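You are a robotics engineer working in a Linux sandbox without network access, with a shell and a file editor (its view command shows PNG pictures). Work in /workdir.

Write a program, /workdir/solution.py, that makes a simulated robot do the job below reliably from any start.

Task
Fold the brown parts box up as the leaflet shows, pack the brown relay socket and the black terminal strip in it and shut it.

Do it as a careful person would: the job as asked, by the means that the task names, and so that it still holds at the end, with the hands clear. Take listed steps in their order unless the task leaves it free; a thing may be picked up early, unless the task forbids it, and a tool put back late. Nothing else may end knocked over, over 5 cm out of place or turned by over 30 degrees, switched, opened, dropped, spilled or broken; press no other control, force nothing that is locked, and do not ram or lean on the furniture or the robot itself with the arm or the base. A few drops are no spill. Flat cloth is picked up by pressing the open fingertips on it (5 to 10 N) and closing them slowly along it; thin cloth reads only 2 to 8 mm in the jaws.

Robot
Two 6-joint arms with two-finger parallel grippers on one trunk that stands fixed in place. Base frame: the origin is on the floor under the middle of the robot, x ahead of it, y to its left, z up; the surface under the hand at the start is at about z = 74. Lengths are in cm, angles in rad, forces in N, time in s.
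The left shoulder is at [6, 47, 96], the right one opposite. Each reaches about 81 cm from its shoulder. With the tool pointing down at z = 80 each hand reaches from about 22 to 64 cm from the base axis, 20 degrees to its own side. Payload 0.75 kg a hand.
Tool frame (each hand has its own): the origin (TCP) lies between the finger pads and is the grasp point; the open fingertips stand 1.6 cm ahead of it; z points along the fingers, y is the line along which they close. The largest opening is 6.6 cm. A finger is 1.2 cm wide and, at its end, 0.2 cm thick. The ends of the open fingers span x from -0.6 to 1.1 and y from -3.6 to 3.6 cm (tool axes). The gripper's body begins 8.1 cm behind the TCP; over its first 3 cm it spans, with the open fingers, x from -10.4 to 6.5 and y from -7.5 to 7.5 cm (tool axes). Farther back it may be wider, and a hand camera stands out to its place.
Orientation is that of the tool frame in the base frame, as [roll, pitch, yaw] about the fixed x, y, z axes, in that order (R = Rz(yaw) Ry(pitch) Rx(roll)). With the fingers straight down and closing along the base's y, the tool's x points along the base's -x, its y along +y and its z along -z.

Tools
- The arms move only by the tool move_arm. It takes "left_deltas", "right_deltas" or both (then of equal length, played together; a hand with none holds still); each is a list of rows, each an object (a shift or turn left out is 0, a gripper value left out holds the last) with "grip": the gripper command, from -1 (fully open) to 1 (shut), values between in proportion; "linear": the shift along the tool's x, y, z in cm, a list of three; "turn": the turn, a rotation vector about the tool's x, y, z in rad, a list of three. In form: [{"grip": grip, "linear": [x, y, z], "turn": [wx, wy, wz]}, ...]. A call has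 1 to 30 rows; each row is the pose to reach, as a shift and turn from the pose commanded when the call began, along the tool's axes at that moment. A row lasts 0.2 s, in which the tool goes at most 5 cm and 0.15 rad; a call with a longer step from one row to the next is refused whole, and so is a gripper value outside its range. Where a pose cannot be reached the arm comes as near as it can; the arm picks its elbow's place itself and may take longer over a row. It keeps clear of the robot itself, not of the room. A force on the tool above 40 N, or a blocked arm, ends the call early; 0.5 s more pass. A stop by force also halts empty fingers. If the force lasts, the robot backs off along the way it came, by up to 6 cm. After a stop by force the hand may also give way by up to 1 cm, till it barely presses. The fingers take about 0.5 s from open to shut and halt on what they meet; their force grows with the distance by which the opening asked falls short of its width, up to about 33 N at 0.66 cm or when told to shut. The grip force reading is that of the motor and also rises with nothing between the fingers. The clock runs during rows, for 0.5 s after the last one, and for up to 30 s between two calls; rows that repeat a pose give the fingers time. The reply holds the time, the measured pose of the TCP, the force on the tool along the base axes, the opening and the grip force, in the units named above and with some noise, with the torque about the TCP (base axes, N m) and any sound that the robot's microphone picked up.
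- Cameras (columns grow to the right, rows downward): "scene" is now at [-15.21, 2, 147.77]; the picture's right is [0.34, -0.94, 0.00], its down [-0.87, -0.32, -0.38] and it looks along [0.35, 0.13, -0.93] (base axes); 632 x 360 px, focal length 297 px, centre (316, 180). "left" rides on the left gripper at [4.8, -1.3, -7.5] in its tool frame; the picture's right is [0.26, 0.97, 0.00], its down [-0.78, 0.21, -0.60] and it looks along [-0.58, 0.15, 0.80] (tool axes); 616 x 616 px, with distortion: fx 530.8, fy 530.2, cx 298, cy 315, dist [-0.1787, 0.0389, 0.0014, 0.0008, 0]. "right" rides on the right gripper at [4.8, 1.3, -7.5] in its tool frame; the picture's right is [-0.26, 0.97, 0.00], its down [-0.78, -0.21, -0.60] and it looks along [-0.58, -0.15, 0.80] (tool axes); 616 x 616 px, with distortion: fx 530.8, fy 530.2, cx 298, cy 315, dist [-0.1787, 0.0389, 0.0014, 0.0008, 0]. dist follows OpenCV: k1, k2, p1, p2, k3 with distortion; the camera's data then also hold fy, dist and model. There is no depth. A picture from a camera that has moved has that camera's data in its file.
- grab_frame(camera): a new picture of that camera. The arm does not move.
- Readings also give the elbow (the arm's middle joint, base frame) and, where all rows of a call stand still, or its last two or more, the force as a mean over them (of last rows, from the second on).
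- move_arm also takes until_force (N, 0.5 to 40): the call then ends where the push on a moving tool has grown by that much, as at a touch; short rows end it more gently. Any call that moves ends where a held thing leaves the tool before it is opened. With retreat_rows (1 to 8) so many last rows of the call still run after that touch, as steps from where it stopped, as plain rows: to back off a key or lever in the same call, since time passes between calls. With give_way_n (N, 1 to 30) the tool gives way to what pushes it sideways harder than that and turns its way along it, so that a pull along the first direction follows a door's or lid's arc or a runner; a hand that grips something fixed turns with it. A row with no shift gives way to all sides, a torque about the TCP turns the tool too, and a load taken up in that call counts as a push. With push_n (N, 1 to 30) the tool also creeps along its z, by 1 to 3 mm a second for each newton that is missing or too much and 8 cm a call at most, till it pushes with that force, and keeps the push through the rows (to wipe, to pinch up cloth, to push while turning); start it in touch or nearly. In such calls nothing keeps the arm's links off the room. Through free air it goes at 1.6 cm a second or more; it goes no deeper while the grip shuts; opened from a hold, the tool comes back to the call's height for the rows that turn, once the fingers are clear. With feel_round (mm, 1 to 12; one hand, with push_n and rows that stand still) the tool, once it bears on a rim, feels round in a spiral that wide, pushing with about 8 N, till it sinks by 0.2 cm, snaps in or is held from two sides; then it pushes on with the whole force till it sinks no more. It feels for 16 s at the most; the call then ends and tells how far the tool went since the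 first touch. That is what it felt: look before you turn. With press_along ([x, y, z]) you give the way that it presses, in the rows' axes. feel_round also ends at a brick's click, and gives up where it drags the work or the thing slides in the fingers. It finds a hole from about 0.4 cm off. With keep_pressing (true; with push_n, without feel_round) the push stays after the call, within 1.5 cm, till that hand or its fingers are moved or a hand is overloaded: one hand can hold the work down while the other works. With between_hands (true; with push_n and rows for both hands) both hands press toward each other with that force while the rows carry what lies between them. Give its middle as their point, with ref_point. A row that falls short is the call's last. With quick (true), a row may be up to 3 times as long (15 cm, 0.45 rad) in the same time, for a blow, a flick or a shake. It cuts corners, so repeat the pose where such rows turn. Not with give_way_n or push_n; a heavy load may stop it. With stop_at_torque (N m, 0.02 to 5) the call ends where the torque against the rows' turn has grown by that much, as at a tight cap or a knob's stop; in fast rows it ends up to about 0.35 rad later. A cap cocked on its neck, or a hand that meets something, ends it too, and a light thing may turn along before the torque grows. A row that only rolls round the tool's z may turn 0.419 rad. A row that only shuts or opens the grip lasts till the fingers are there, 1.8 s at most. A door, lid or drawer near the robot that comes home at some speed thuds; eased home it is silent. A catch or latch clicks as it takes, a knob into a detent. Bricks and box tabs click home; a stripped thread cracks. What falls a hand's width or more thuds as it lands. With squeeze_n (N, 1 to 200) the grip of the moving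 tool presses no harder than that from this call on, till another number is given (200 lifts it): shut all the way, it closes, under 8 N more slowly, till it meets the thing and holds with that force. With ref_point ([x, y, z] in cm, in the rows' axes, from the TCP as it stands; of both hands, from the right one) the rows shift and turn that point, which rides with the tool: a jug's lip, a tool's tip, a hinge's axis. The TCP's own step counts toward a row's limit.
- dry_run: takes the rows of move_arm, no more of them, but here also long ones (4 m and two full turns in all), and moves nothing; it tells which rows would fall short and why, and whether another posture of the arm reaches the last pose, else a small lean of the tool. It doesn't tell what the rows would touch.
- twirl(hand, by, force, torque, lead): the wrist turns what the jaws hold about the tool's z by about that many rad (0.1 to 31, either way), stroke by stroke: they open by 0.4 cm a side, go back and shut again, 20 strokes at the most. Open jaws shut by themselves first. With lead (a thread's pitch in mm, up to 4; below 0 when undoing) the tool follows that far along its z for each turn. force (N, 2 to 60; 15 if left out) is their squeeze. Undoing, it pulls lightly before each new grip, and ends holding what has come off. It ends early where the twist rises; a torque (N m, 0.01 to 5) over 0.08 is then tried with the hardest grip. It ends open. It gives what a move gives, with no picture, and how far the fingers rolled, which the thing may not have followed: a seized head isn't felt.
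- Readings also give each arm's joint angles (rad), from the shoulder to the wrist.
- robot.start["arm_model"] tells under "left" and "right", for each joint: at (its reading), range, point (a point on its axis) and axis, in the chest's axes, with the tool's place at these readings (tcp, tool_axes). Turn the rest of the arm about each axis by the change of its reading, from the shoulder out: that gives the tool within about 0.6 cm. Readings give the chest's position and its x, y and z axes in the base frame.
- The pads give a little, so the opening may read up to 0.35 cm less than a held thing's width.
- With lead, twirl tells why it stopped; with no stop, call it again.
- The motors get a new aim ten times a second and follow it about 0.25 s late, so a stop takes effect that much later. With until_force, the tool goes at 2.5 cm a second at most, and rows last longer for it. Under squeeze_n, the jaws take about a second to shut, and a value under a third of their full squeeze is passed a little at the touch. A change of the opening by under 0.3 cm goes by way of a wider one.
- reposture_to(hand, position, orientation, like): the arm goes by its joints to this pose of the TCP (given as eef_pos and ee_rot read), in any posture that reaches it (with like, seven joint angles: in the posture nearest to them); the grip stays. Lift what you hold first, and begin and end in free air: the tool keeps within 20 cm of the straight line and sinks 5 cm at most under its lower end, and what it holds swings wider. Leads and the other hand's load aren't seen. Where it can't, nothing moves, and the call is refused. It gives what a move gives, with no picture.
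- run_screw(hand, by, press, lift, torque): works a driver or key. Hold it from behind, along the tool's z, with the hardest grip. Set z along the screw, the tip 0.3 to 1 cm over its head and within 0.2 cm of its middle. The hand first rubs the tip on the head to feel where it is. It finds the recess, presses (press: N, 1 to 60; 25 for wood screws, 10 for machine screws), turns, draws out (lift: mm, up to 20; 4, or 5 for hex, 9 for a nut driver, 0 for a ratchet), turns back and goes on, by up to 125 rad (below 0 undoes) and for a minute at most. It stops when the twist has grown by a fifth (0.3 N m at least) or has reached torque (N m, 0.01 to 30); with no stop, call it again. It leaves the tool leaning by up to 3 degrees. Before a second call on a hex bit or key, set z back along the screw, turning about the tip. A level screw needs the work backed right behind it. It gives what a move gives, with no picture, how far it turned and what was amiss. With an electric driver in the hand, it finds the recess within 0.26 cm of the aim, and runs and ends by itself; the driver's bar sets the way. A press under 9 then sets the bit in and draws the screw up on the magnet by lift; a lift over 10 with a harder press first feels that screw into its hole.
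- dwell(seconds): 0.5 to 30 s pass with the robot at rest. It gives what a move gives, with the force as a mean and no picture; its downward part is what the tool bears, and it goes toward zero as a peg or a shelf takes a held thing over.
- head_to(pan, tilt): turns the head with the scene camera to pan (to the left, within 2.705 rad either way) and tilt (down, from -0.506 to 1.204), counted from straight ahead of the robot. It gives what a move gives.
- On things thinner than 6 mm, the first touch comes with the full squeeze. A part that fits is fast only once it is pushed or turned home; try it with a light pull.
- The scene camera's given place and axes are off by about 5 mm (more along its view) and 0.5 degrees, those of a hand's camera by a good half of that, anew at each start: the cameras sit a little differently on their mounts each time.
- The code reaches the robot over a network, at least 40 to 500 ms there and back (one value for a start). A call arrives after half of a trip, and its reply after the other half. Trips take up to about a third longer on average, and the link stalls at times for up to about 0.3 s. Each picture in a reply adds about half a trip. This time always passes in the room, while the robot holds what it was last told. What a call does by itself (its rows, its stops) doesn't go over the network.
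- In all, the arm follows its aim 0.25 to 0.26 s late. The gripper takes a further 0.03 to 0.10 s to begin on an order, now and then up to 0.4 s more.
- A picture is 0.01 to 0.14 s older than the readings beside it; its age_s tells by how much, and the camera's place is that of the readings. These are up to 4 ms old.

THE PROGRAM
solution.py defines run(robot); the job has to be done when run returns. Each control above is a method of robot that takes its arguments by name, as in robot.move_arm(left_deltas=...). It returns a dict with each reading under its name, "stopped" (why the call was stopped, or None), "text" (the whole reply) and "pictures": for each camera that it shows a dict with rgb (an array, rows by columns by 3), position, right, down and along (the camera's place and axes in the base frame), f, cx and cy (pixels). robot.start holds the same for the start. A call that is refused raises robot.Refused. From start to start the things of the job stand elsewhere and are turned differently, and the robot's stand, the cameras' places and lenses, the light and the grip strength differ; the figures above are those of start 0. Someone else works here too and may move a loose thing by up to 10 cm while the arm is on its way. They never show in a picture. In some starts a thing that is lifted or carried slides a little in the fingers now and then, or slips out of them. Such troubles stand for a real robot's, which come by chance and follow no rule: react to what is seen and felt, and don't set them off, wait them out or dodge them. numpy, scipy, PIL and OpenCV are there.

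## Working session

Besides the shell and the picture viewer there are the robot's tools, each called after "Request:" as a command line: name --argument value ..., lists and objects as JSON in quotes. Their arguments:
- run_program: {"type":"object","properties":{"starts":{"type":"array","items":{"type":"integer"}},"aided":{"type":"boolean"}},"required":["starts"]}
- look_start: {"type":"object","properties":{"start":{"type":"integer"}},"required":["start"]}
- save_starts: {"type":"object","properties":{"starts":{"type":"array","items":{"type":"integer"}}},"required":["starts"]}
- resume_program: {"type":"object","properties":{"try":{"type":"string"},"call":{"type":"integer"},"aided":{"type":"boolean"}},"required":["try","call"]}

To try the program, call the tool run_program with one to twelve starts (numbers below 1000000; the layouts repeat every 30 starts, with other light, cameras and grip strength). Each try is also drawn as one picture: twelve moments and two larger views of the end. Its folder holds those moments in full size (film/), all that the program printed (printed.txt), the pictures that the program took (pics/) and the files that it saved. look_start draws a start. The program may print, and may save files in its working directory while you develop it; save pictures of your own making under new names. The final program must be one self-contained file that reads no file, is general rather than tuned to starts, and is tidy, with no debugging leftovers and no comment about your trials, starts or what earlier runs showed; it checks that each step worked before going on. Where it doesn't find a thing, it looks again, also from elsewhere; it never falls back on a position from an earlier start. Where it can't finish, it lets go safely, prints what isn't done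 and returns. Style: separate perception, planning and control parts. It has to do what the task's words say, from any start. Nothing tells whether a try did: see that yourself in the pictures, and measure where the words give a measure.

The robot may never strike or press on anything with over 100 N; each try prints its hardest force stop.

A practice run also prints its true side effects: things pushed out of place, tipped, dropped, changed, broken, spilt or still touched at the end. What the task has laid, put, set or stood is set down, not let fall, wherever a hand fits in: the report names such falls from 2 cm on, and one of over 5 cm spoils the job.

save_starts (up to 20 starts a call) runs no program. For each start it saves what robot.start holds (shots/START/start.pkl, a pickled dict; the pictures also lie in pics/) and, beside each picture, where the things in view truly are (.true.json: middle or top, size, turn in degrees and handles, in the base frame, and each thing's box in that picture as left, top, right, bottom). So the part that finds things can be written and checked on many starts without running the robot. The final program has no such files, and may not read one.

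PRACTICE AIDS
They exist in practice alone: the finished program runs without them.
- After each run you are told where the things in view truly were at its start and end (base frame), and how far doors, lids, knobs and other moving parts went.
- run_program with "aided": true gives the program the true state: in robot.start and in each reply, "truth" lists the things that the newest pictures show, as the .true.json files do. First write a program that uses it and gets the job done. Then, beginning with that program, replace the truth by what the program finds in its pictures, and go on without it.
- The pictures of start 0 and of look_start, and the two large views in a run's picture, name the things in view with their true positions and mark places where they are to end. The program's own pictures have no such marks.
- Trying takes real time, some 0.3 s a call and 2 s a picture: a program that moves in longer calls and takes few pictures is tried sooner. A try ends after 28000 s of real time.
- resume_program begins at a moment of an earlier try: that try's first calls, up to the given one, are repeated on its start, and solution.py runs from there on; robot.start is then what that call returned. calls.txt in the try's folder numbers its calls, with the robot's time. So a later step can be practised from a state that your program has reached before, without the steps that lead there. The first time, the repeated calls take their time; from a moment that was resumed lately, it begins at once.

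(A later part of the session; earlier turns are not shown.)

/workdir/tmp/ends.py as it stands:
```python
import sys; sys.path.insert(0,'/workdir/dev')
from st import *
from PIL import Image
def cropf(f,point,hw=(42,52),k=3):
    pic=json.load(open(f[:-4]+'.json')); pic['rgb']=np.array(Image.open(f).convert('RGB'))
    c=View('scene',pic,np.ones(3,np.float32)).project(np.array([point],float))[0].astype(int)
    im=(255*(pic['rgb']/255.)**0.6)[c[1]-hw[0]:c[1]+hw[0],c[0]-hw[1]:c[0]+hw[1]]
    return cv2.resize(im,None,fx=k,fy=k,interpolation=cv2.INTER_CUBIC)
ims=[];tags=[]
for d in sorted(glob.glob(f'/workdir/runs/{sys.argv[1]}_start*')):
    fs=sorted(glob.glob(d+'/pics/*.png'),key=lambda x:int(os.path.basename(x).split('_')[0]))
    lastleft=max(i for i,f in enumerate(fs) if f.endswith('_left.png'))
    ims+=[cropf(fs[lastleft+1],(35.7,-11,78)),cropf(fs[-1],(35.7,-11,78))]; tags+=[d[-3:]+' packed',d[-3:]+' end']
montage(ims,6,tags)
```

View /workdir/tmp/s.png

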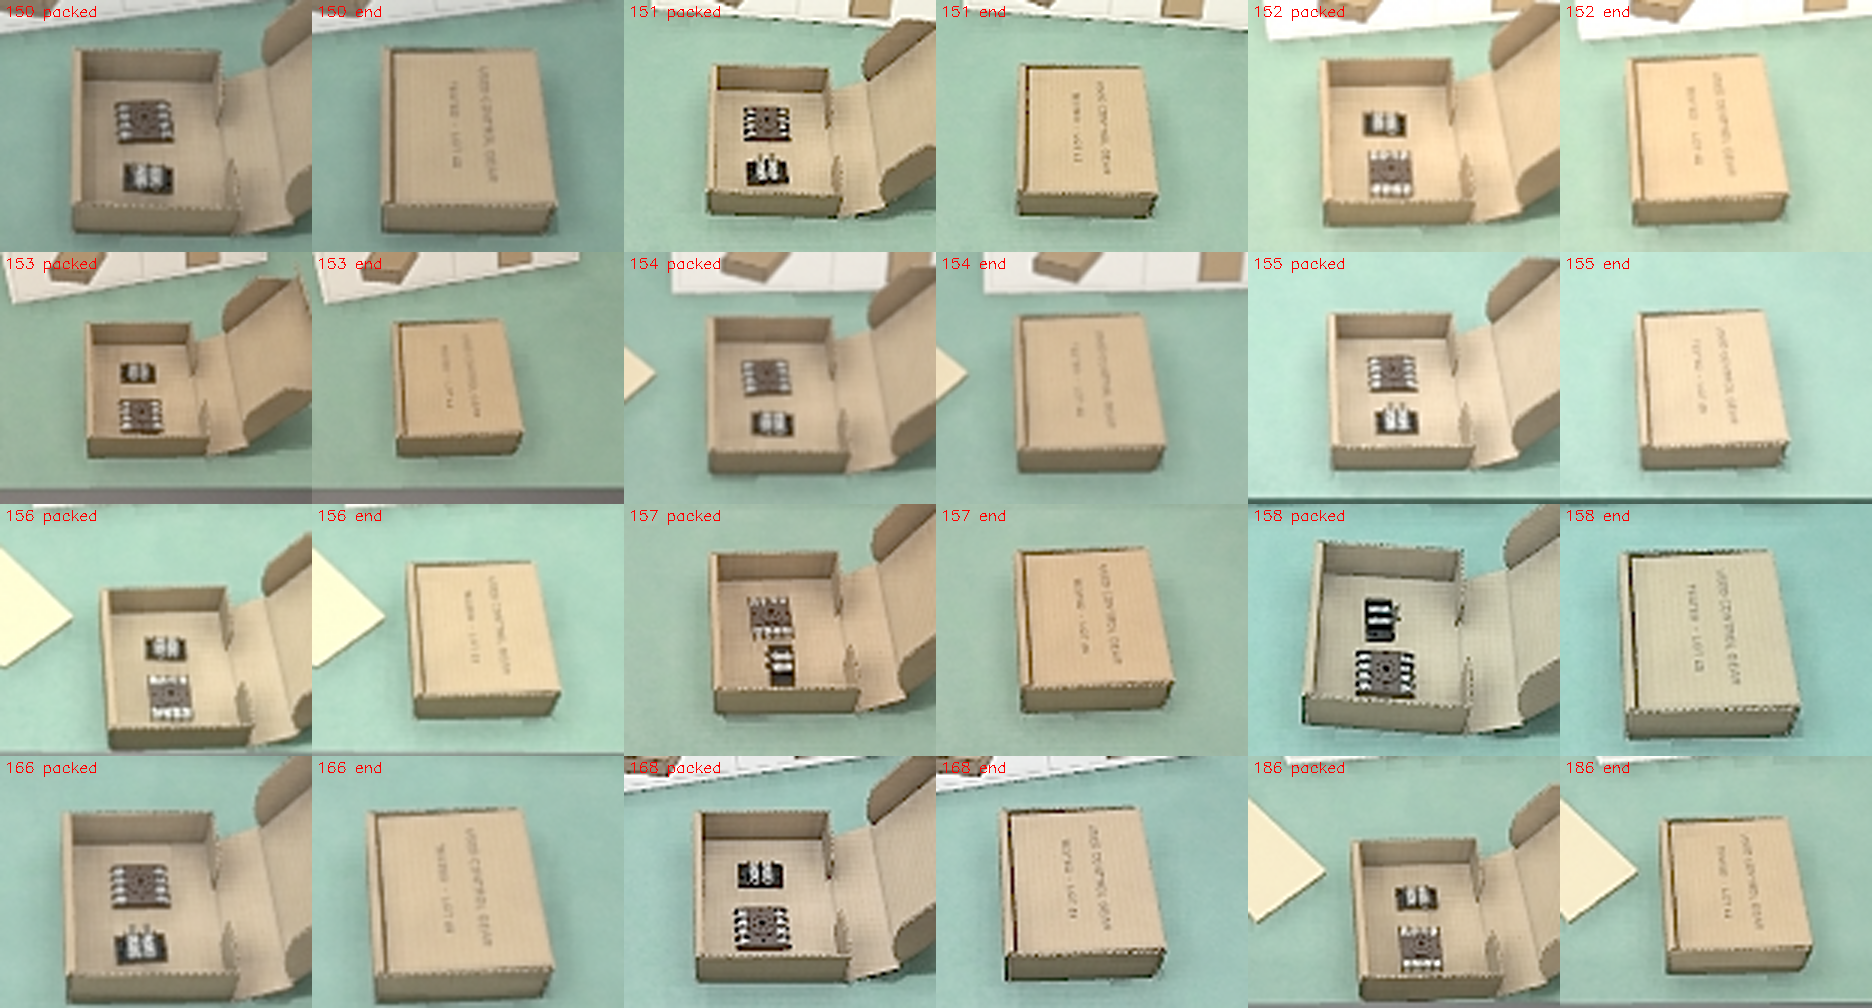

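View /workdir/runs/072_start168/film.png

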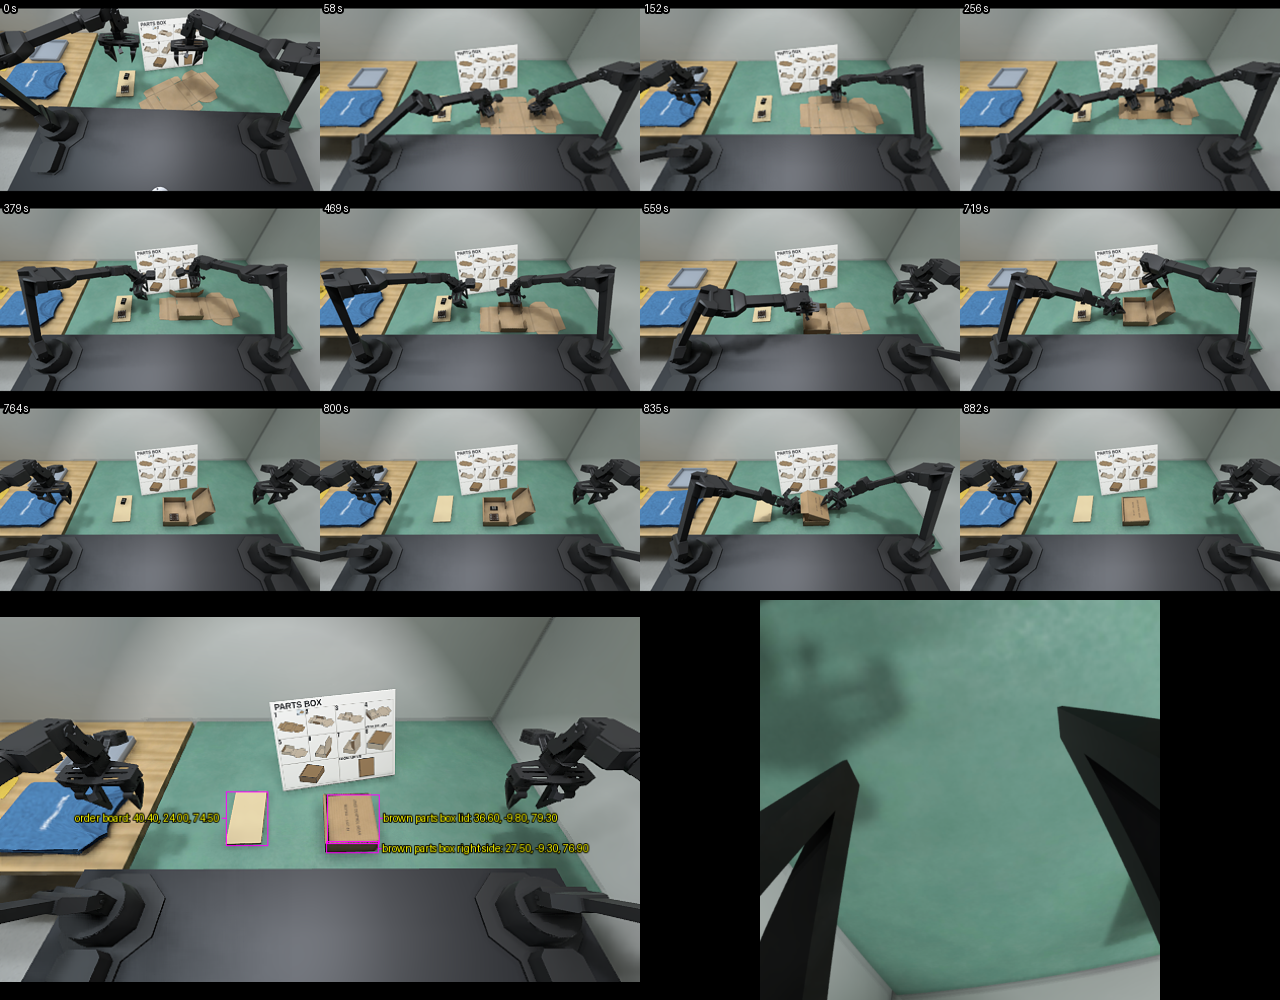

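Request:
run_program --starts '[159,160,161,162,163,164,165,167,169,170,171,172]'

```text
start 159: the program ran to its end; ended at 729 s after 360 calls; force stops 0; side effects: none; picture: runs/073_start159/film.png
truly, at the start (base frame, cm): brown parts box middle [39.1, -10.1, 74.1], turned -178.0 degrees; brown relay socket middle [35.8, 28.0, 75.9], turned 42.0 degrees; brown parts box inside top [39.1, -10.3, 74.3], turned -178.0 degrees; black terminal strip middle [41.9, 19.5, 75.9], turned 117.0 degrees; order board middle [39.2, 23.6, 74.5], turned 37.0 degrees; brown parts box inner wall middle [38.5, 6.5, 74.1], turned to -0.0 degrees (shut 90.0, open 0.0); brown parts box right side middle [27.2, -10.5, 74.1], turned to -0.0 degrees (shut 90.0, open 0.0); brown parts box right front ear middle [26.9, -0.3, 74.1], turned to -0.0 degrees (shut 90.0, open 0.0); brown parts box wall top middle [38.6, 3.4, 74.1], turned to -0.0 degrees (shut 90.0, open 0.0); brown parts box front wall middle [38.7, 0.3, 74.1], turned to -0.0 degrees (shut 90.0, open 0.0); brown parts box right back ear middle [27.6, -20.8, 74.1], turned to 0.0 degrees (shut 90.0, open 0.0); brown parts box back wall middle [39.5, -20.5, 74.1], turned to -0.0 degrees (shut 90.0, open 0.0); brown parts box left front ear middle [50.6, 0.6, 74.1], turned to -0.0 degrees (shut 90.0, open 0.0); brown parts box left side middle [51.0, -9.6, 74.1], turned to -0.0 degrees (shut 90.0, open 0.0); brown parts box right lid wing middle [29.1, -31.1, 74.1], turned to 0.0 degrees (shut 90.0, open 0.0); brown parts box lid middle [39.9, -30.4, 74.1], turned to 0.0 degrees (shut 90.0, open 0.0)
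truly, at the end (base frame, cm): brown relay socket middle [39.3, -9.3, 75.2], turned 0.0 degrees; order board middle [39.2, 23.6, 74.5], turned 37.0 degrees; brown parts box lid middle [35.9, -10.2, 79.3], turned to 94.7 degrees (shut 90.0, open 0.0); folded blue t-shirt middle [40.2, 79.9, 76.9], turned -179.0 degrees; brown parts box right side middle [26.8, -9.4, 76.9], turned to 90.0 degrees (shut 90.0, open 0.0)
truly, parts that move: brown parts box inner wall turns from 90 (shut) to 0 (open) degrees: -0 at the start, -0 to 109 on the way, 85.4 at the end; brown parts box right side turns from 90 (shut) to 0 (open) degrees: -0 at the start, -0 to 158.2 on the way, 90 at the end; brown parts box right front ear turns from 90 (shut) to 0 (open) degrees: -0 at the start, -69.6 to 146.3 on the way, 89.6 at the end; brown parts box wall top turns from 90 (shut) to 0 (open) degrees: -0 at the start, -0.1 to 97.9 on the way, 94.1 at the end; brown parts box front wall turns from 90 (shut) to 0 (open) degrees: -0 at the start, -2.1 to 90.5 on the way, 89.5 at the end; brown parts box right back ear turns from 90 (shut) to 0 (open) degrees: 0 at the start, -36.4 to 150.1 on the way, 89.5 at the end; brown parts box back wall turns from 90 (shut) to 0 (open) degrees: -0 at the start, -1.1 to 90.5 on the way, 87.9 at the end; brown parts box left front ear turns from 90 (shut) to 0 (open) degrees: -0 at the start, -73.4 to 153.9 on the way, 89.6 at the end
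The box is folded, packed and shut.

start 160: the program ran to its end; ended at 743 s after 368 calls; force stops 0; side effects: none; picture: runs/073_start160/film.png
truly, at the start (base frame, cm): brown parts box middle [34.9, 1.8, 74.1], turned 165.0 degrees; brown relay socket middle [41.7, 29.0, 75.9], turned 106.0 degrees; brown parts box inside top [34.9, 1.7, 74.3], turned 165.0 degrees; black terminal strip middle [52.0, 30.7, 75.9], turned -179.0 degrees; brown parts box back wall middle [32.3, -8.3, 74.1], turned to -0.0 degrees (shut 90.0, open 0.0); brown parts box left side middle [46.5, -1.2, 74.1], turned to -0.0 degrees (shut 90.0, open 0.0); brown parts box left back ear middle [43.9, -11.1, 74.1], turned to 0.0 degrees (shut 90.0, open 0.0); brown parts box right side middle [23.4, 4.8, 74.1], turned to -0.0 degrees (shut 90.0, open 0.0); brown parts box right back ear middle [20.8, -5.1, 74.1], turned to 0.0 degrees (shut 90.0, open 0.0); brown parts box front wall middle [37.6, 11.9, 74.1], turned to -0.0 degrees (shut 90.0, open 0.0); brown parts box lid middle [29.8, -17.8, 74.1], turned to 0.0 degrees (shut 90.0, open 0.0); order board middle [47.1, 30.0, 74.5], turned 101.0 degrees; brown parts box left front ear middle [49.0, 8.8, 74.1], turned to -0.0 degrees (shut 90.0, open 0.0); brown parts box wall top middle [38.3, 14.9, 74.1], turned to -0.0 degrees (shut 90.0, open 0.0); brown parts box left lid wing middle [40.2, -20.9, 74.1], turned to 0.0 degrees (shut 90.0, open 0.0); brown parts box inner wall middle [39.1, 17.9, 74.1], turned to -0.0 degrees (shut 90.0, open 0.0)
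truly, at the end (base frame, cm): black terminal strip middle [39.3, -8.9, 75.2], turned 90.0 degrees; order board middle [47.1, 30.0, 74.5], turned 101.0 degrees; brown parts box lid middle [35.9, -10.1, 79.3], turned to 94.8 degrees (shut 90.0, open 0.0); brown parts box right side middle [26.7, -9.5, 76.9], turned to 90.0 degrees (shut 90.0, open 0.0)
truly, parts that move: brown parts box back wall turns from 90 (shut) to 0 (open) degrees: -0 at the start, -1.7 to 90.5 on the way, 87.9 at the end; brown parts box left side turns from 90 (shut) to 0 (open) degrees: -0 at the start, -0 to 158.1 on the way, 89.8 at the end; brown parts box left back ear turns from 90 (shut) to 0 (open) degrees: 0 at the start, -63.5 to 153.4 on the way, 89.5 at the end; brown parts box right side turns from 90 (shut) to 0 (open) degrees: -0 at the start, -0 to 158.5 on the way, 90 at the end; brown parts box right back ear turns from 90 (shut) to 0 (open) degrees: 0 at the start, -63.4 to 151.4 on the way, 89.5 at the end; brown parts box front wall turns from 90 (shut) to 0 (open) degrees: -0 at the start, -1.6 to 90.5 on the way, 89.5 at the end; brown parts box lid turns from 90 (shut) to 0 (open) degrees: 0 at the start, -0.5 to 94.8 on the way, 94.8 at the end; brown parts box left front ear turns from 90 (shut) to 0 (open) degrees: -0 at the start, -69.1 to 155.3 on the way, 89.6 at the end
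The box is folded, packed and shut.

start 161: the program ran to its end; ended at 816 s after 362 calls; force stops 0; side effects: none; picture: runs/073_start161/film.png
truly, at the start (base frame, cm): brown parts box middle [36.5, -2.8, 74.1], turned 162.0 degrees; brown relay socket middle [51.0, 26.8, 75.9], turned -92.0 degrees; brown parts box inside top [36.5, -3.0, 74.3], turned 162.0 degrees; black terminal strip middle [40.6, 28.4, 75.9], turned -17.0 degrees; order board middle [45.5, 27.5, 74.5], turned -97.0 degrees; brown parts box right side middle [25.2, 0.9, 74.1], turned to -0.0 degrees (shut 90.0, open 0.0); brown parts box right back ear middle [22.0, -8.8, 74.1], turned to 0.0 degrees (shut 90.0, open 0.0); brown parts box inner wall middle [41.7, 12.9, 74.1], turned to -0.0 degrees (shut 90.0, open 0.0); brown parts box back wall middle [33.2, -12.7, 74.1], turned to -0.0 degrees (shut 90.0, open 0.0); brown parts box wall top middle [40.8, 10.0, 74.1], turned to -0.0 degrees (shut 90.0, open 0.0); brown parts box right front ear middle [28.5, 10.7, 74.1], turned to -0.0 degrees (shut 90.0, open 0.0); brown parts box front wall middle [39.8, 7.1, 74.1], turned to -0.0 degrees (shut 90.0, open 0.0); brown parts box right lid wing middle [19.8, -19.0, 74.1], turned to 0.0 degrees (shut 90.0, open 0.0); brown parts box lid middle [30.1, -22.1, 74.1], turned to 0.0 degrees (shut 90.0, open 0.0); brown parts box left side middle [47.8, -6.6, 74.1], turned to -0.0 degrees (shut 90.0, open 0.0); brown parts box left back ear middle [44.6, -16.3, 74.1], turned to 0.0 degrees (shut 90.0, open 0.0)
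truly, at the end (base frame, cm): brown relay socket middle [39.6, -8.5, 75.2], turned -177.0 degrees; order board middle [45.5, 27.5, 74.5], turned -97.0 degrees; brown parts box lid middle [36.2, -9.8, 79.3], turned to 94.5 degrees (shut 90.0, open 0.0); brown parts box right side middle [27.1, -9.2, 76.9], turned to 89.8 degrees (shut 90.0, open 0.0)
truly, parts that move: brown parts box right side turns from 90 (shut) to 0 (open) degrees: -0 at the start, -0 to 159.3 on the way, 89.8 at the end; brown parts box right back ear turns from 90 (shut) to 0 (open) degrees: 0 at the start, -35 to 150.6 on the way, 89.5 at the end; brown parts box inner wall turns from 90 (shut) to 0 (open) degrees: -0 at the start, -0 to 109.5 on the way, 85 at the end; brown parts box back wall turns from 90 (shut) to 0 (open) degrees: -0 at the start, -1.7 to 90.5 on the way, 87.8 at the end; brown parts box wall top turns from 90 (shut) to 0 (open) degrees: -0 at the start, -0.2 to 97.3 on the way, 94.2 at the end; brown parts box right front ear turns from 90 (shut) to 0 (open) degrees: -0 at the start, -72.7 to 149.1 on the way, 89.6 at the end; brown parts box front wall turns from 90 (shut) to 0 (open) degrees: -0 at the start, -0.5 to 90.5 on the way, 89.5 at the end; brown parts box right lid wing turns from 90 (shut) to 0 (open) degrees: 0 at the start, 0 to 152.5 on the way, 90.8 at the end
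The box is folded, packed and shut.

start 162: the program ran to its end; ended at 815 s after 364 calls; force stops 0; side effects: none; picture: runs/073_start162/film.png
truly, at the start (base frame, cm): brown parts box middle [29.9, 0.1, 74.1], turned 147.0 degrees; brown relay socket middle [40.0, 25.8, 75.9], turned 126.0 degrees; brown parts box inside top [29.8, -0.1, 74.3], turned 147.0 degrees; black terminal strip middle [49.1, 31.0, 75.9], turned -159.0 degrees; brown parts box back wall middle [24.2, -8.6, 74.1], turned to -0.0 degrees (shut 90.0, open 0.0); brown parts box right side middle [20.0, 6.6, 74.1], turned to -0.0 degrees (shut 90.0, open 0.0); brown parts box front wall middle [35.7, 8.8, 74.1], turned to -0.0 degrees (shut 90.0, open 0.0); brown parts box left side middle [39.9, -6.5, 74.1], turned to -0.0 degrees (shut 90.0, open 0.0); brown parts box left back ear middle [34.2, -15.0, 74.1], turned to 0.0 degrees (shut 90.0, open 0.0); brown parts box wall top middle [37.4, 11.4, 74.1], turned to -0.0 degrees (shut 90.0, open 0.0); brown parts box right front ear middle [25.6, 15.2, 74.1], turned to -0.0 degrees (shut 90.0, open 0.0); brown parts box left front ear middle [45.5, 2.1, 74.1], turned to -0.0 degrees (shut 90.0, open 0.0); brown parts box lid middle [18.7, -16.9, 74.1], turned to -0.0 degrees (shut 90.0, open 0.0); brown parts box inner wall middle [39.0, 13.9, 74.1], turned to -0.0 degrees (shut 90.0, open 0.0); brown parts box left lid wing middle [27.6, -23.1, 74.1], turned to 0.0 degrees (shut 90.0, open 0.0); order board middle [44.7, 28.7, 74.5], turned 121.0 degrees
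truly, at the end (base frame, cm): black terminal strip middle [38.7, -9.2, 75.2], turned 91.0 degrees; order board middle [44.7, 28.7, 74.5], turned 121.0 degrees; brown parts box lid middle [35.4, -10.0, 79.3], turned to 94.8 degrees (shut 90.0, open 0.0); brown parts box right side middle [26.2, -9.3, 76.9], turned to 89.9 degrees (shut 90.0, open 0.0)
truly, parts that move: brown parts box back wall turns from 90 (shut) to 0 (open) degrees: -0 at the start, -1.1 to 90.5 on the way, 87.9 at the end; brown parts box right side turns from 90 (shut) to 0 (open) degrees: -0 at the start, -0 to 158 on the way, 89.9 at the end; brown parts box front wall turns from 90 (shut) to 0 (open) degrees: -0 at the start, -1.9 to 90.5 on the way, 89.5 at the end; brown parts box left side turns from 90 (shut) to 0 (open) degrees: -0 at the start, -0 to 158.5 on the way, 89.8 at the end; brown parts box left back ear turns from 90 (shut) to 0 (open) degrees: 0 at the start, -65.3 to 152.2 on the way, 89.5 at the end; brown parts box wall top turns from 90 (shut) to 0 (open) degrees: -0 at the start, -0.2 to 97.7 on the way, 94.1 at the end; brown parts box right front ear turns from 90 (shut) to 0 (open) degrees: -0 at the start, -68.8 to 148.6 on the way, 89.6 at the end; brown parts box left front ear turns from 90 (shut) to 0 (open) degrees: -0 at the start, -70.6 to 155 on the way, 89.6 at the end
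The box is folded, packed and shut.

start 163: the program ran to its end; ended at 745 s after 338 calls; force stops 0; side effects: none; picture: runs/073_start163/film.png
truly, at the start (base frame, cm): brown parts box middle [39.7, -21.1, 74.1], turned 174.0 degrees; brown relay socket middle [43.7, 13.8, 75.9], turned -137.0 degrees; brown parts box inside top [39.7, -21.2, 74.3], turned 174.0 degrees; black terminal strip middle [37.4, 22.1, 75.9], turned -62.0 degrees; order board middle [40.2, 18.1, 74.5], turned -142.0 degrees; brown parts box inner wall middle [41.6, -4.6, 74.1], turned to -0.0 degrees (shut 90.0, open 0.0); brown parts box wall top middle [41.2, -7.6, 74.1], turned to -0.0 degrees (shut 90.0, open 0.0); brown parts box right front ear middle [29.1, -9.5, 74.1], turned to -0.0 degrees (shut 90.0, open 0.0); brown parts box right side middle [27.9, -19.7, 74.1], turned to -0.0 degrees (shut 90.0, open 0.0); brown parts box back wall middle [38.6, -31.4, 74.1], turned to -0.0 degrees (shut 90.0, open 0.0); brown parts box right back ear middle [26.7, -29.9, 74.1], turned to 0.0 degrees (shut 90.0, open 0.0); brown parts box front wall middle [40.9, -10.7, 74.1], turned to -0.0 degrees (shut 90.0, open 0.0); brown parts box lid middle [37.4, -41.3, 74.1], turned to 0.0 degrees (shut 90.0, open 0.0); brown parts box right lid wing middle [26.7, -40.4, 74.1], turned to 0.0 degrees (shut 90.0, open 0.0); brown parts box left side middle [51.6, -22.4, 74.1], turned to -0.0 degrees (shut 90.0, open 0.0); brown parts box left back ear middle [50.4, -32.6, 74.1], turned to 0.0 degrees (shut 90.0, open 0.0)
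truly, at the end (base frame, cm): brown parts box middle [35.8, -8.9, 74.1], turned -177.0 degrees; black terminal strip middle [39.2, -8.4, 75.2], turned -85.0 degrees; order board middle [40.2, 18.1, 74.5], turned -142.0 degrees; folded blue t-shirt middle [50.1, 69.9, 76.9], turned -179.0 degrees; brown parts box left back ear middle [42.4, -15.9, 76.9], turned to 89.5 degrees (shut 90.0, open 0.0); folded blue t-shirt middle [50.6, 69.3, 74.9], turned 179.0 degrees; brown parts box lid middle [35.8, -9.6, 79.3], turned to 94.8 degrees (shut 90.0, open 0.0); brown parts box right side middle [26.7, -9.4, 76.9], turned to 90.1 degrees (shut 90.0, open 0.0)
truly, parts that move: brown parts box inner wall turns from 90 (shut) to 0 (open) degrees: -0 at the start, -0 to 110 on the way, 85.3 at the end; brown parts box wall top turns from 90 (shut) to 0 (open) degrees: -0 at the start, -0.2 to 97.3 on the way, 94.1 at the end; brown parts box right front ear turns from 90 (shut) to 0 (open) degrees: -0 at the start, -70.9 to 146.8 on the way, 89.7 at the end; brown parts box right side turns from 90 (shut) to 0 (open) degrees: -0 at the start, -0 to 158.6 on the way, 90.1 at the end; brown parts box back wall turns from 90 (shut) to 0 (open) degrees: -0 at the start, -1.6 to 90.5 on the way, 87.9 at the end; brown parts box right back ear turns from 90 (shut) to 0 (open) degrees: 0 at the start, -64.4 to 154.6 on the way, 89.5 at the end; brown parts box front wall turns from 90 (shut) to 0 (open) degrees: -0 at the start, -0.8 to 90.6 on the way, 89.5 at the end; brown parts box lid turns from 90 (shut) to 0 (open) degrees: 0 at the start, -0.4 to 94.8 on the way, 94.8 at the end
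The box is folded, packed and shut.

start 164: the program ran to its end; ended at 797 s after 415 calls; force stops 0; side effects: none; picture: runs/073_start164/film.png
truly, at the start (base frame, cm): brown parts box middle [37.9, -11.1, 74.1], turned -177.0 degrees; brown relay socket middle [33.6, 21.2, 75.9], turned 95.0 degrees; brown parts box inside top [37.9, -11.3, 74.3], turned -177.0 degrees; black terminal strip middle [44.0, 21.0, 75.9], turned 170.0 degrees; order board middle [39.1, 21.3, 74.5], turned 90.0 degrees; brown parts box inner wall middle [37.0, 5.4, 74.1], turned to -0.0 degrees (shut 90.0, open 0.0); brown parts box wall top middle [37.1, 2.4, 74.1], turned to -0.0 degrees (shut 90.0, open 0.0); brown parts box front wall middle [37.3, -0.7, 74.1], turned to -0.0 degrees (shut 90.0, open 0.0); brown parts box right side middle [26.0, -11.8, 74.1], turned to -0.0 degrees (shut 90.0, open 0.0); brown parts box right back ear middle [26.5, -22.0, 74.1], turned to 0.0 degrees (shut 90.0, open 0.0); brown parts box back wall middle [38.4, -21.5, 74.1], turned to -0.0 degrees (shut 90.0, open 0.0); brown parts box left front ear middle [49.2, -0.2, 74.1], turned to -0.0 degrees (shut 90.0, open 0.0); brown parts box right front ear middle [25.4, -1.5, 74.1], turned to -0.0 degrees (shut 90.0, open 0.0); brown parts box right lid wing middle [28.2, -32.3, 74.1], turned to 0.0 degrees (shut 90.0, open 0.0); brown parts box lid middle [39.0, -31.4, 74.1], turned to 0.0 degrees (shut 90.0, open 0.0); brown parts box left side middle [49.8, -10.5, 74.1], turned to -0.0 degrees (shut 90.0, open 0.0)
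truly, at the end (base frame, cm): black terminal strip middle [39.4, -8.9, 75.2], turned 88.0 degrees; order board middle [39.0, 20.3, 74.5], turned 89.0 degrees; folded blue t-shirt middle [40.2, 79.9, 76.9], turned -179.0 degrees; brown parts box lid middle [36.2, -9.8, 79.3], turned to 94.6 degrees (shut 90.0, open 0.0); brown parts box right side middle [27.0, -9.1, 76.9], turned to 90.0 degrees (shut 90.0, open 0.0)
truly, parts that move: brown parts box inner wall turns from 90 (shut) to 0 (open) degrees: -0 at the start, -0 to 109.6 on the way, 85.2 at the end; brown parts box wall top turns from 90 (shut) to 0 (open) degrees: -0 at the start, -0.1 to 97.2 on the way, 94 at the end; brown parts box front wall turns from 90 (shut) to 0 (open) degrees: -0 at the start, -1.8 to 90.5 on the way, 89.5 at the end; brown parts box right side turns from 90 (shut) to 0 (open) degrees: -0 at the start, -0 to 158.7 on the way, 90 at the end; brown parts box right back ear turns from 90 (shut) to 0 (open) degrees: 0 at the start, -61.9 to 152.9 on the way, 89.5 at the end; brown parts box back wall turns from 90 (shut) to 0 (open) degrees: -0 at the start, -0.7 to 90.5 on the way, 87.9 at the end; brown parts box left front ear turns from 90 (shut) to 0 (open) degrees: -0 at the start, -70.5 to 153.9 on the way, 89.6 at the end; brown parts box right front ear turns from 90 (shut) to 0 (open) degrees: -0 at the start, -70.5 to 149.2 on the way, 89.6 at the end
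raising a side: it has sprung flat again
packing a part: the part has been moved
The box is folded, packed and shut.

start 165: the program ran to its end; ended at 812 s after 366 calls; force stops 0; side effects: none; picture: runs/073_start165/film.png
truly, at the start (base frame, cm): brown parts box middle [34.1, -15.2, 74.1], turned 163.0 degrees; brown relay socket middle [32.3, 22.8, 75.9], turned -154.0 degrees; brown parts box inside top [34.0, -15.4, 74.3], turned 163.0 degrees; black terminal strip middle [28.8, 32.7, 75.9], turned -79.0 degrees; brown parts box front wall middle [37.1, -5.2, 74.1], turned to -0.0 degrees (shut 90.0, open 0.0); brown parts box right side middle [22.7, -11.8, 74.1], turned to -0.0 degrees (shut 90.0, open 0.0); brown parts box wall top middle [38.0, -2.3, 74.1], turned to -0.0 degrees (shut 90.0, open 0.0); order board middle [30.3, 28.0, 74.5], turned -159.0 degrees; brown parts box right front ear middle [25.7, -2.0, 74.1], turned to -0.0 degrees (shut 90.0, open 0.0); brown parts box back wall middle [31.0, -25.2, 74.1], turned to -0.0 degrees (shut 90.0, open 0.0); brown parts box inner wall middle [38.9, 0.6, 74.1], turned to -0.0 degrees (shut 90.0, open 0.0); brown parts box left side middle [45.5, -18.7, 74.1], turned to -0.0 degrees (shut 90.0, open 0.0); brown parts box left front ear middle [48.4, -8.9, 74.1], turned to -0.0 degrees (shut 90.0, open 0.0); brown parts box left back ear middle [42.5, -28.5, 74.1], turned to 0.0 degrees (shut 90.0, open 0.0); box leaflet middle [61.2, -15.5, 87.3], turned -89.0 degrees; brown parts box lid middle [28.2, -34.7, 74.1], turned to 0.0 degrees (shut 90.0, open 0.0)
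truly, at the end (base frame, cm): brown parts box middle [34.7, -9.7, 74.1], turned -179.0 degrees; black terminal strip middle [38.0, -9.6, 75.2], turned -89.0 degrees; order board middle [30.3, 28.0, 74.5], turned -159.0 degrees; brown parts box right back ear middle [28.6, -17.2, 76.9], turned to 89.5 degrees (shut 90.0, open 0.0); brown parts box left back ear middle [41.0, -17.0, 76.9], turned to 89.5 degrees (shut 90.0, open 0.0); brown parts box lid middle [34.7, -10.4, 79.3], turned to 94.8 degrees (shut 90.0, open 0.0); brown parts box right lid wing middle [26.0, -10.3, 77.2], turned to 90.6 degrees (shut 90.0, open 0.0); brown parts box right side middle [25.5, -9.9, 76.9], turned to 89.9 degrees (shut 90.0, open 0.0); folded blue t-shirt middle [40.2, 79.9, 76.9], turned -179.0 degrees
truly, parts that move: brown parts box front wall turns from 90 (shut) to 0 (open) degrees: -0 at the start, -1.9 to 90.5 on the way, 89.5 at the end; brown parts box right side turns from 90 (shut) to 0 (open) degrees: -0 at the start, -0 to 157.6 on the way, 89.9 at the end; brown parts box wall top turns from 90 (shut) to 0 (open) degrees: -0 at the start, -0.1 to 97.2 on the way, 93.7 at the end; brown parts box right front ear turns from 90 (shut) to 0 (open) degrees: -0 at the start, -67.5 to 149.5 on the way, 89.6 at the end; brown parts box back wall turns from 90 (shut) to 0 (open) degrees: -0 at the start, -0.8 to 90.5 on the way, 87.9 at the end; brown parts box inner wall turns from 90 (shut) to 0 (open) degrees: -0 at the start, -0 to 109.9 on the way, 85.8 at the end; brown parts box left side turns from 90 (shut) to 0 (open) degrees: -0 at the start, -0 to 157.6 on the way, 89.7 at the end; brown parts box left front ear turns from 90 (shut) to 0 (open) degrees: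 -0 at the start, -67.6 to 157.3 on the way, 89.6 at the end
The box is folded, packed and shut.

start 167: the program ran to its end; ended at 860 s after 405 calls; force stops 0; side effects: none; picture: runs/073_start167/film.png
truly, at the start (base frame, cm): brown parts box middle [35.2, -3.7, 74.1], turned 157.0 degrees; brown relay socket middle [42.6, 35.9, 75.9], turned -13.0 degrees; brown parts box inside top [35.1, -3.8, 74.3], turned 157.0 degrees; black terminal strip middle [39.2, 26.1, 75.9], turned 62.0 degrees; order board middle [41.0, 30.7, 74.5], turned -18.0 degrees; brown parts box back wall middle [31.1, -13.3, 74.1], turned to -0.0 degrees (shut 90.0, open 0.0); brown parts box front wall middle [39.3, 5.9, 74.1], turned to -0.0 degrees (shut 90.0, open 0.0); brown parts box left side middle [46.2, -8.4, 74.1], turned to -0.0 degrees (shut 90.0, open 0.0); brown parts box right side middle [24.2, 1.0, 74.1], turned to -0.0 degrees (shut 90.0, open 0.0); brown parts box wall top middle [40.5, 8.8, 74.1], turned to -0.0 degrees (shut 90.0, open 0.0); brown parts box inner wall middle [41.7, 11.5, 74.1], turned to -0.0 degrees (shut 90.0, open 0.0); brown parts box left back ear middle [42.1, -17.8, 74.1], turned to 0.0 degrees (shut 90.0, open 0.0); brown parts box left front ear middle [50.2, 1.1, 74.1], turned to -0.0 degrees (shut 90.0, open 0.0); brown parts box right front ear middle [28.3, 10.4, 74.1], turned to -0.0 degrees (shut 90.0, open 0.0); brown parts box lid middle [27.2, -22.4, 74.1], turned to -0.0 degrees (shut 90.0, open 0.0); brown parts box left lid wing middle [37.0, -26.9, 74.1], turned to 0.0 degrees (shut 90.0, open 0.0)
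truly, at the end (base frame, cm): brown relay socket middle [38.2, -8.1, 75.2], turned -85.0 degrees; order board middle [41.0, 30.7, 74.5], turned -18.0 degrees; brown parts box lid middle [35.3, -9.7, 79.3], turned to 94.6 degrees (shut 90.0, open 0.0); brown parts box right side middle [26.1, -9.4, 76.9], turned to 89.8 degrees (shut 90.0, open 0.0)
truly, parts that move: brown parts box back wall turns from 90 (shut) to 0 (open) degrees: -0 at the start, -1.6 to 90.5 on the way, 87.9 at the end; brown parts box front wall turns from 90 (shut) to 0 (open) degrees: -0 at the start, -0.8 to 90.5 on the way, 89.5 at the end; brown parts box left side turns from 90 (shut) to 0 (open) degrees: -0 at the start, -0 to 158.5 on the way, 89.7 at the end; brown parts box right side turns from 90 (shut) to 0 (open) degrees: -0 at the start, -0 to 158.1 on the way, 89.8 at the end; brown parts box wall top turns from 90 (shut) to 0 (open) degrees: -0 at the start, -0.5 to 97.2 on the way, 94.2 at the end; brown parts box inner wall turns from 90 (shut) to 0 (open) degrees: -0 at the start, -0.3 to 109.7 on the way, 85.1 at the end; brown parts box left back ear turns from 90 (shut) to 0 (open) degrees: 0 at the start, -65.6 to 151 on the way, 89.8 at the end; brown parts box left front ear turns from 90 (shut) to 0 (open) degrees: -0 at the start, -70.4 to 153.4 on the way, 89.6 at the end
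raising a side: it has sprung flat again
folding a wing: the right hand cannot reach
The box is folded, packed and shut.

start 169: the program ran to its end; ended at 843 s after 363 calls; force stops 0; side effects: none; picture: runs/073_start169/film.png
truly, at the start (base frame, cm): brown parts box middle [34.8, -11.7, 74.1], turned -160.0 degrees; brown relay socket middle [49.2, 21.7, 75.9], turned -56.0 degrees; brown parts box inside top [34.8, -11.8, 74.3], turned -160.0 degrees; black terminal strip middle [39.9, 17.0, 75.9], turned 19.0 degrees; brown parts box back wall middle [38.3, -21.5, 74.1], turned to -0.0 degrees (shut 90.0, open 0.0); brown parts box right side middle [23.6, -15.6, 74.1], turned to -0.0 degrees (shut 90.0, open 0.0); brown parts box right back ear middle [27.0, -25.3, 74.1], turned to 0.0 degrees (shut 90.0, open 0.0); brown parts box front wall middle [31.3, -1.8, 74.1], turned to -0.0 degrees (shut 90.0, open 0.0); brown parts box left side middle [46.0, -7.7, 74.1], turned to -0.0 degrees (shut 90.0, open 0.0); brown parts box right front ear middle [20.1, -6.0, 74.1], turned to -0.0 degrees (shut 90.0, open 0.0); brown parts box inner wall middle [29.2, 3.9, 74.1], turned to -0.0 degrees (shut 90.0, open 0.0); brown parts box wall top middle [30.2, 1.1, 74.1], turned to -0.0 degrees (shut 90.0, open 0.0); brown parts box left back ear middle [49.4, -17.3, 74.1], turned to 0.0 degrees (shut 90.0, open 0.0); order board middle [44.4, 19.1, 74.5], turned -61.0 degrees; brown parts box lid middle [41.6, -30.8, 74.1], turned to 0.0 degrees (shut 90.0, open 0.0); brown parts box left front ear middle [42.6, 2.0, 74.1], turned to -0.0 degrees (shut 90.0, open 0.0)
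truly, at the end (base frame, cm): brown relay socket middle [39.9, -8.6, 75.2], turned -179.0 degrees; order board middle [44.4, 19.1, 74.5], turned -61.0 degrees; brown parts box lid middle [36.6, -9.7, 79.3], turned to 94.6 degrees (shut 90.0, open 0.0); folded blue t-shirt middle [40.2, 79.9, 76.9], turned -179.0 degrees; brown parts box right side middle [27.5, -9.0, 76.9], turned to 90.3 degrees (shut 90.0, open 0.0)
truly, parts that move: brown parts box back wall turns from 90 (shut) to 0 (open) degrees: -0 at the start, -0.5 to 90.5 on the way, 87.9 at the end; brown parts box right side turns from 90 (shut) to 0 (open) degrees: -0 at the start, -0 to 157.9 on the way, 90.3 at the end; brown parts box right back ear turns from 90 (shut) to 0 (open) degrees: 0 at the start, -64.3 to 151.7 on the way, 89.5 at the end; brown parts box front wall turns from 90 (shut) to 0 (open) degrees: -0 at the start, -0.3 to 90.7 on the way, 89.5 at the end; brown parts box left side turns from 90 (shut) to 0 (open) degrees: -0 at the start, -0 to 159 on the way, 89.8 at the end; brown parts box right front ear turns from 90 (shut) to 0 (open) degrees: -0 at the start, -68.6 to 147.1 on the way, 89.6 at the end; brown parts box inner wall turns from 90 (shut) to 0 (open) degrees: -0 at the start, -0 to 109.4 on the way, 85.2 at the end; brown parts box wall top turns from 90 (shut) to 0 (open) degrees: -0 at the start, -0.2 to 97.2 on the way, 94.1 at the end
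The box is folded, packed and shut.

start 170: the program ran to its end; ended at 795 s after 394 calls; force stops 0; side effects: none; picture: runs/073_start170/film.png
truly, at the start (base frame, cm): brown parts box middle [41.1, -6.0, 74.1], turned 167.0 degrees; brown relay socket middle [47.8, 29.6, 75.9], turned 88.0 degrees; brown parts box inside top [41.1, -6.1, 74.3], turned 167.0 degrees; black terminal strip middle [58.1, 28.1, 75.9], turned 163.0 degrees; brown parts box right side middle [29.5, -3.3, 74.1], turned to -0.0 degrees (shut 90.0, open 0.0); brown parts box right front ear middle [31.9, 6.7, 74.1], turned to -0.0 degrees (shut 90.0, open 0.0); brown parts box right back ear middle [27.2, -13.3, 74.1], turned to 0.0 degrees (shut 90.0, open 0.0); order board middle [53.2, 28.9, 74.5], turned 83.0 degrees; brown parts box front wall middle [43.5, 4.2, 74.1], turned to -0.0 degrees (shut 90.0, open 0.0); brown parts box back wall middle [38.8, -16.1, 74.1], turned to -0.0 degrees (shut 90.0, open 0.0); brown parts box inner wall middle [44.9, 10.1, 74.1], turned to -0.0 degrees (shut 90.0, open 0.0); brown parts box wall top middle [44.2, 7.2, 74.1], turned to -0.0 degrees (shut 90.0, open 0.0); brown parts box right lid wing middle [25.9, -23.7, 74.1], turned to 0.0 degrees (shut 90.0, open 0.0); brown parts box lid middle [36.5, -25.8, 74.1], turned to 0.0 degrees (shut 90.0, open 0.0); brown parts box left side middle [52.7, -8.7, 74.1], turned to -0.0 degrees (shut 90.0, open 0.0); brown parts box left front ear middle [55.0, 1.3, 74.1], turned to -0.0 degrees (shut 90.0, open 0.0)
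truly, at the end (base frame, cm): black terminal strip middle [39.1, -8.6, 75.2], turned 86.0 degrees; order board middle [53.2, 28.9, 74.5], turned 83.0 degrees; brown parts box lid middle [35.8, -9.6, 79.3], turned to 94.8 degrees (shut 90.0, open 0.0); brown parts box right side middle [26.6, -8.9, 76.9], turned to 90.2 degrees (shut 90.0, open 0.0)
truly, parts that move: brown parts box right side turns from 90 (shut) to 0 (open) degrees: -0 at the start, -0 to 158.7 on the way, 90.2 at the end; brown parts box right front ear turns from 90 (shut) to 0 (open) degrees: -0 at the start, -71.3 to 146.5 on the way, 89.6 at the end; brown parts box right back ear turns from 90 (shut) to 0 (open) degrees: 0 at the start, -35.3 to 151.5 on the way, 89.5 at the end; brown parts box front wall turns from 90 (shut) to 0 (open) degrees: -0 at the start, -0.2 to 90.6 on the way, 89.5 at the end; brown parts box back wall turns from 90 (shut) to 0 (open) degrees: -0 at the start, -0.9 to 90.5 on the way, 87.9 at the end; brown parts box inner wall turns from 90 (shut) to 0 (open) degrees: -0 at the start, -0 to 109.7 on the way, 87.3 at the end; brown parts box wall top turns from 90 (shut) to 0 (open) degrees: -0 at the start, -0.2 to 97.4 on the way, 92 at the end; brown parts box right lid wing turns from 90 (shut) to 0 (open) degrees: 0 at the start, 0 to 153.8 on the way, 91.5 at the end
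raising a side: it has sprung flat again
The box is folded, packed and shut.

start 171: the program ran to its end; ended at 855 s after 387 calls; force stops 0; side effects: none; picture: runs/073_start171/film.png
truly, at the start (base frame, cm): brown parts box middle [39.1, -23.4, 74.1], turned -165.0 degrees; brown relay socket middle [45.0, 10.8, 75.9], turned 158.0 degrees; brown parts box inside top [39.2, -23.6, 74.3], turned -165.0 degrees; black terminal strip middle [50.0, 20.0, 75.9], turned -127.0 degrees; brown parts box inner wall middle [34.8, -7.5, 74.1], turned to -0.0 degrees (shut 90.0, open 0.0); order board middle [47.5, 15.7, 74.5], turned 153.0 degrees; brown parts box back wall middle [41.9, -33.5, 74.1], turned to -0.0 degrees (shut 90.0, open 0.0); brown parts box wall top middle [35.6, -10.4, 74.1], turned to -0.0 degrees (shut 90.0, open 0.0); brown parts box lid middle [44.4, -43.1, 74.1], turned to 0.0 degrees (shut 90.0, open 0.0); brown parts box left back ear middle [53.3, -30.2, 74.1], turned to 0.0 degrees (shut 90.0, open 0.0); brown parts box front wall middle [36.4, -13.4, 74.1], turned to -0.0 degrees (shut 90.0, open 0.0); brown parts box left lid wing middle [55.0, -40.6, 74.1], turned to 0.0 degrees (shut 90.0, open 0.0); brown parts box right back ear middle [30.3, -36.5, 74.1], turned to 0.0 degrees (shut 90.0, open 0.0); brown parts box right lid wing middle [34.1, -46.2, 74.1], turned to 0.0 degrees (shut 90.0, open 0.0); brown parts box left front ear middle [47.9, -10.4, 74.1], turned to -0.0 degrees (shut 90.0, open 0.0); brown parts box lid flap middle [46.9, -52.2, 74.1], turned to 0.0 degrees (shut 90.0, open 0.0)
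truly, at the end (base frame, cm): black terminal strip middle [38.9, -8.8, 75.2], turned -177.0 degrees; folded blue t-shirt middle [50.2, 69.9, 76.9], turned -179.0 degrees; folded blue t-shirt middle [50.6, 69.3, 74.9], turned 179.0 degrees; brown parts box lid middle [35.8, -9.9, 79.3], turned to 94.7 degrees (shut 90.0, open 0.0); brown parts box right side middle [26.6, -9.4, 76.9], turned to 89.9 degrees (shut 90.0, open 0.0); order board middle [47.6, 15.7, 74.5], turned 154.0 degrees
truly, parts that move: brown parts box inner wall turns from 90 (shut) to 0 (open) degrees: -0 at the start, -0 to 109.7 on the way, 85.4 at the end; brown parts box back wall turns from 90 (shut) to 0 (open) degrees: -0 at the start, -1 to 90.5 on the way, 87.9 at the end; brown parts box wall top turns from 90 (shut) to 0 (open) degrees: -0 at the start, -0.2 to 98.1 on the way, 94 at the end; brown parts box lid turns from 90 (shut) to 0 (open) degrees: 0 at the start, -0.5 to 94.7 on the way, 94.7 at the end; brown parts box left back ear turns from 90 (shut) to 0 (open) degrees: 0 at the start, -63.1 to 153.1 on the way, 89.5 at the end; brown parts box front wall turns from 90 (shut) to 0 (open) degrees: -0 at the start, -0.4 to 90.5 on the way, 89.5 at the end; brown parts box left lid wing turns from 90 (shut) to 0 (open) degrees: 0 at the start, -0.1 to 154.5 on the way, 91.8 at the end; brown parts box right back ear turns from 90 (shut) to 0 (open) degrees: 0 at the start, -65.6 to 149.2 on the way, 89.5 at the end
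raising a side: it has sprung flat again
The box is folded, packed and shut.

start 172: the program ran to its end; ended at 742 s after 383 calls; force stops 0; side effects: none; picture: runs/073_start172/film.png
truly, at the start (base frame, cm): brown parts box middle [30.9, 0.2, 74.1], turned -175.0 degrees; brown relay socket middle [39.3, 27.1, 75.9], turned 92.0 degrees; brown parts box inside top [30.9, 0.1, 74.3], turned -175.0 degrees; black terminal strip middle [49.7, 26.3, 75.9], turned 167.0 degrees; brown parts box back wall middle [31.8, -10.2, 74.1], turned to -0.0 degrees (shut 90.0, open 0.0); order board middle [44.8, 26.8, 74.5], turned 87.0 degrees; brown parts box front wall middle [30.1, 10.6, 74.1], turned to -0.0 degrees (shut 90.0, open 0.0); brown parts box left side middle [42.8, 1.2, 74.1], turned to -0.0 degrees (shut 90.0, open 0.0); brown parts box left back ear middle [43.6, -9.0, 74.1], turned to 0.0 degrees (shut 90.0, open 0.0); brown parts box wall top middle [29.8, 13.7, 74.1], turned to -0.0 degrees (shut 90.0, open 0.0); brown parts box lid middle [32.6, -20.0, 74.1], turned to 0.0 degrees (shut 90.0, open 0.0); brown parts box right lid wing middle [21.8, -21.2, 74.1], turned to 0.0 degrees (shut 90.0, open 0.0); brown parts box left front ear middle [41.9, 11.4, 74.1], turned to -0.0 degrees (shut 90.0, open 0.0); brown parts box inner wall middle [29.6, 16.7, 74.1], turned to -0.0 degrees (shut 90.0, open 0.0); brown parts box left lid wing middle [43.4, -19.5, 74.1], turned to 0.0 degrees (shut 90.0, open 0.0); brown parts box lid flap middle [33.3, -29.4, 74.1], turned to 0.0 degrees (shut 90.0, open 0.0)
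truly, at the end (base frame, cm): black terminal strip middle [38.3, -8.8, 75.2], turned 88.0 degrees; order board middle [44.7, 26.5, 74.5], turned 87.0 degrees; brown parts box lid middle [35.1, -9.9, 79.3], turned to 94.8 degrees (shut 90.0, open 0.0); brown parts box right side middle [25.9, -9.1, 76.9], turned to 89.9 degrees (shut 90.0, open 0.0)
truly, parts that move: brown parts box back wall turns from 90 (shut) to 0 (open) degrees: -0 at the start, -0.6 to 90.5 on the way, 87.9 at the end; brown parts box front wall turns from 90 (shut) to 0 (open) degrees: -0 at the start, -1.1 to 90.5 on the way, 89.5 at the end; brown parts box left side turns from 90 (shut) to 0 (open) degrees: -0 at the start, -0 to 159 on the way, 89.8 at the end; brown parts box left back ear turns from 90 (shut) to 0 (open) degrees: 0 at the start, -64.9 to 151.5 on the way, 89.5 at the end; brown parts box wall top turns from 90 (shut) to 0 (open) degrees: -0 at the start, -0.2 to 97.5 on the way, 94.1 at the end; brown parts box lid turns from 90 (shut) to 0 (open) degrees: 0 at the start, -0.5 to 94.8 on the way, 94.8 at the end; brown parts box right lid wing turns from 90 (shut) to 0 (open) degrees: 0 at the start, 0 to 154.8 on the way, 92.3 at the end; brown parts box left front ear turns from 90 (shut) to 0 (open) degrees: -0 at the start, -72.2 to 154 on the way, 89.6 at the end
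folding a wing: the right hand cannot reach
The box is folded, packed and shut.
```

```bash
cd /workdir; python3 tmp/ends.py 073 && echo ok
```

```text
ok
```

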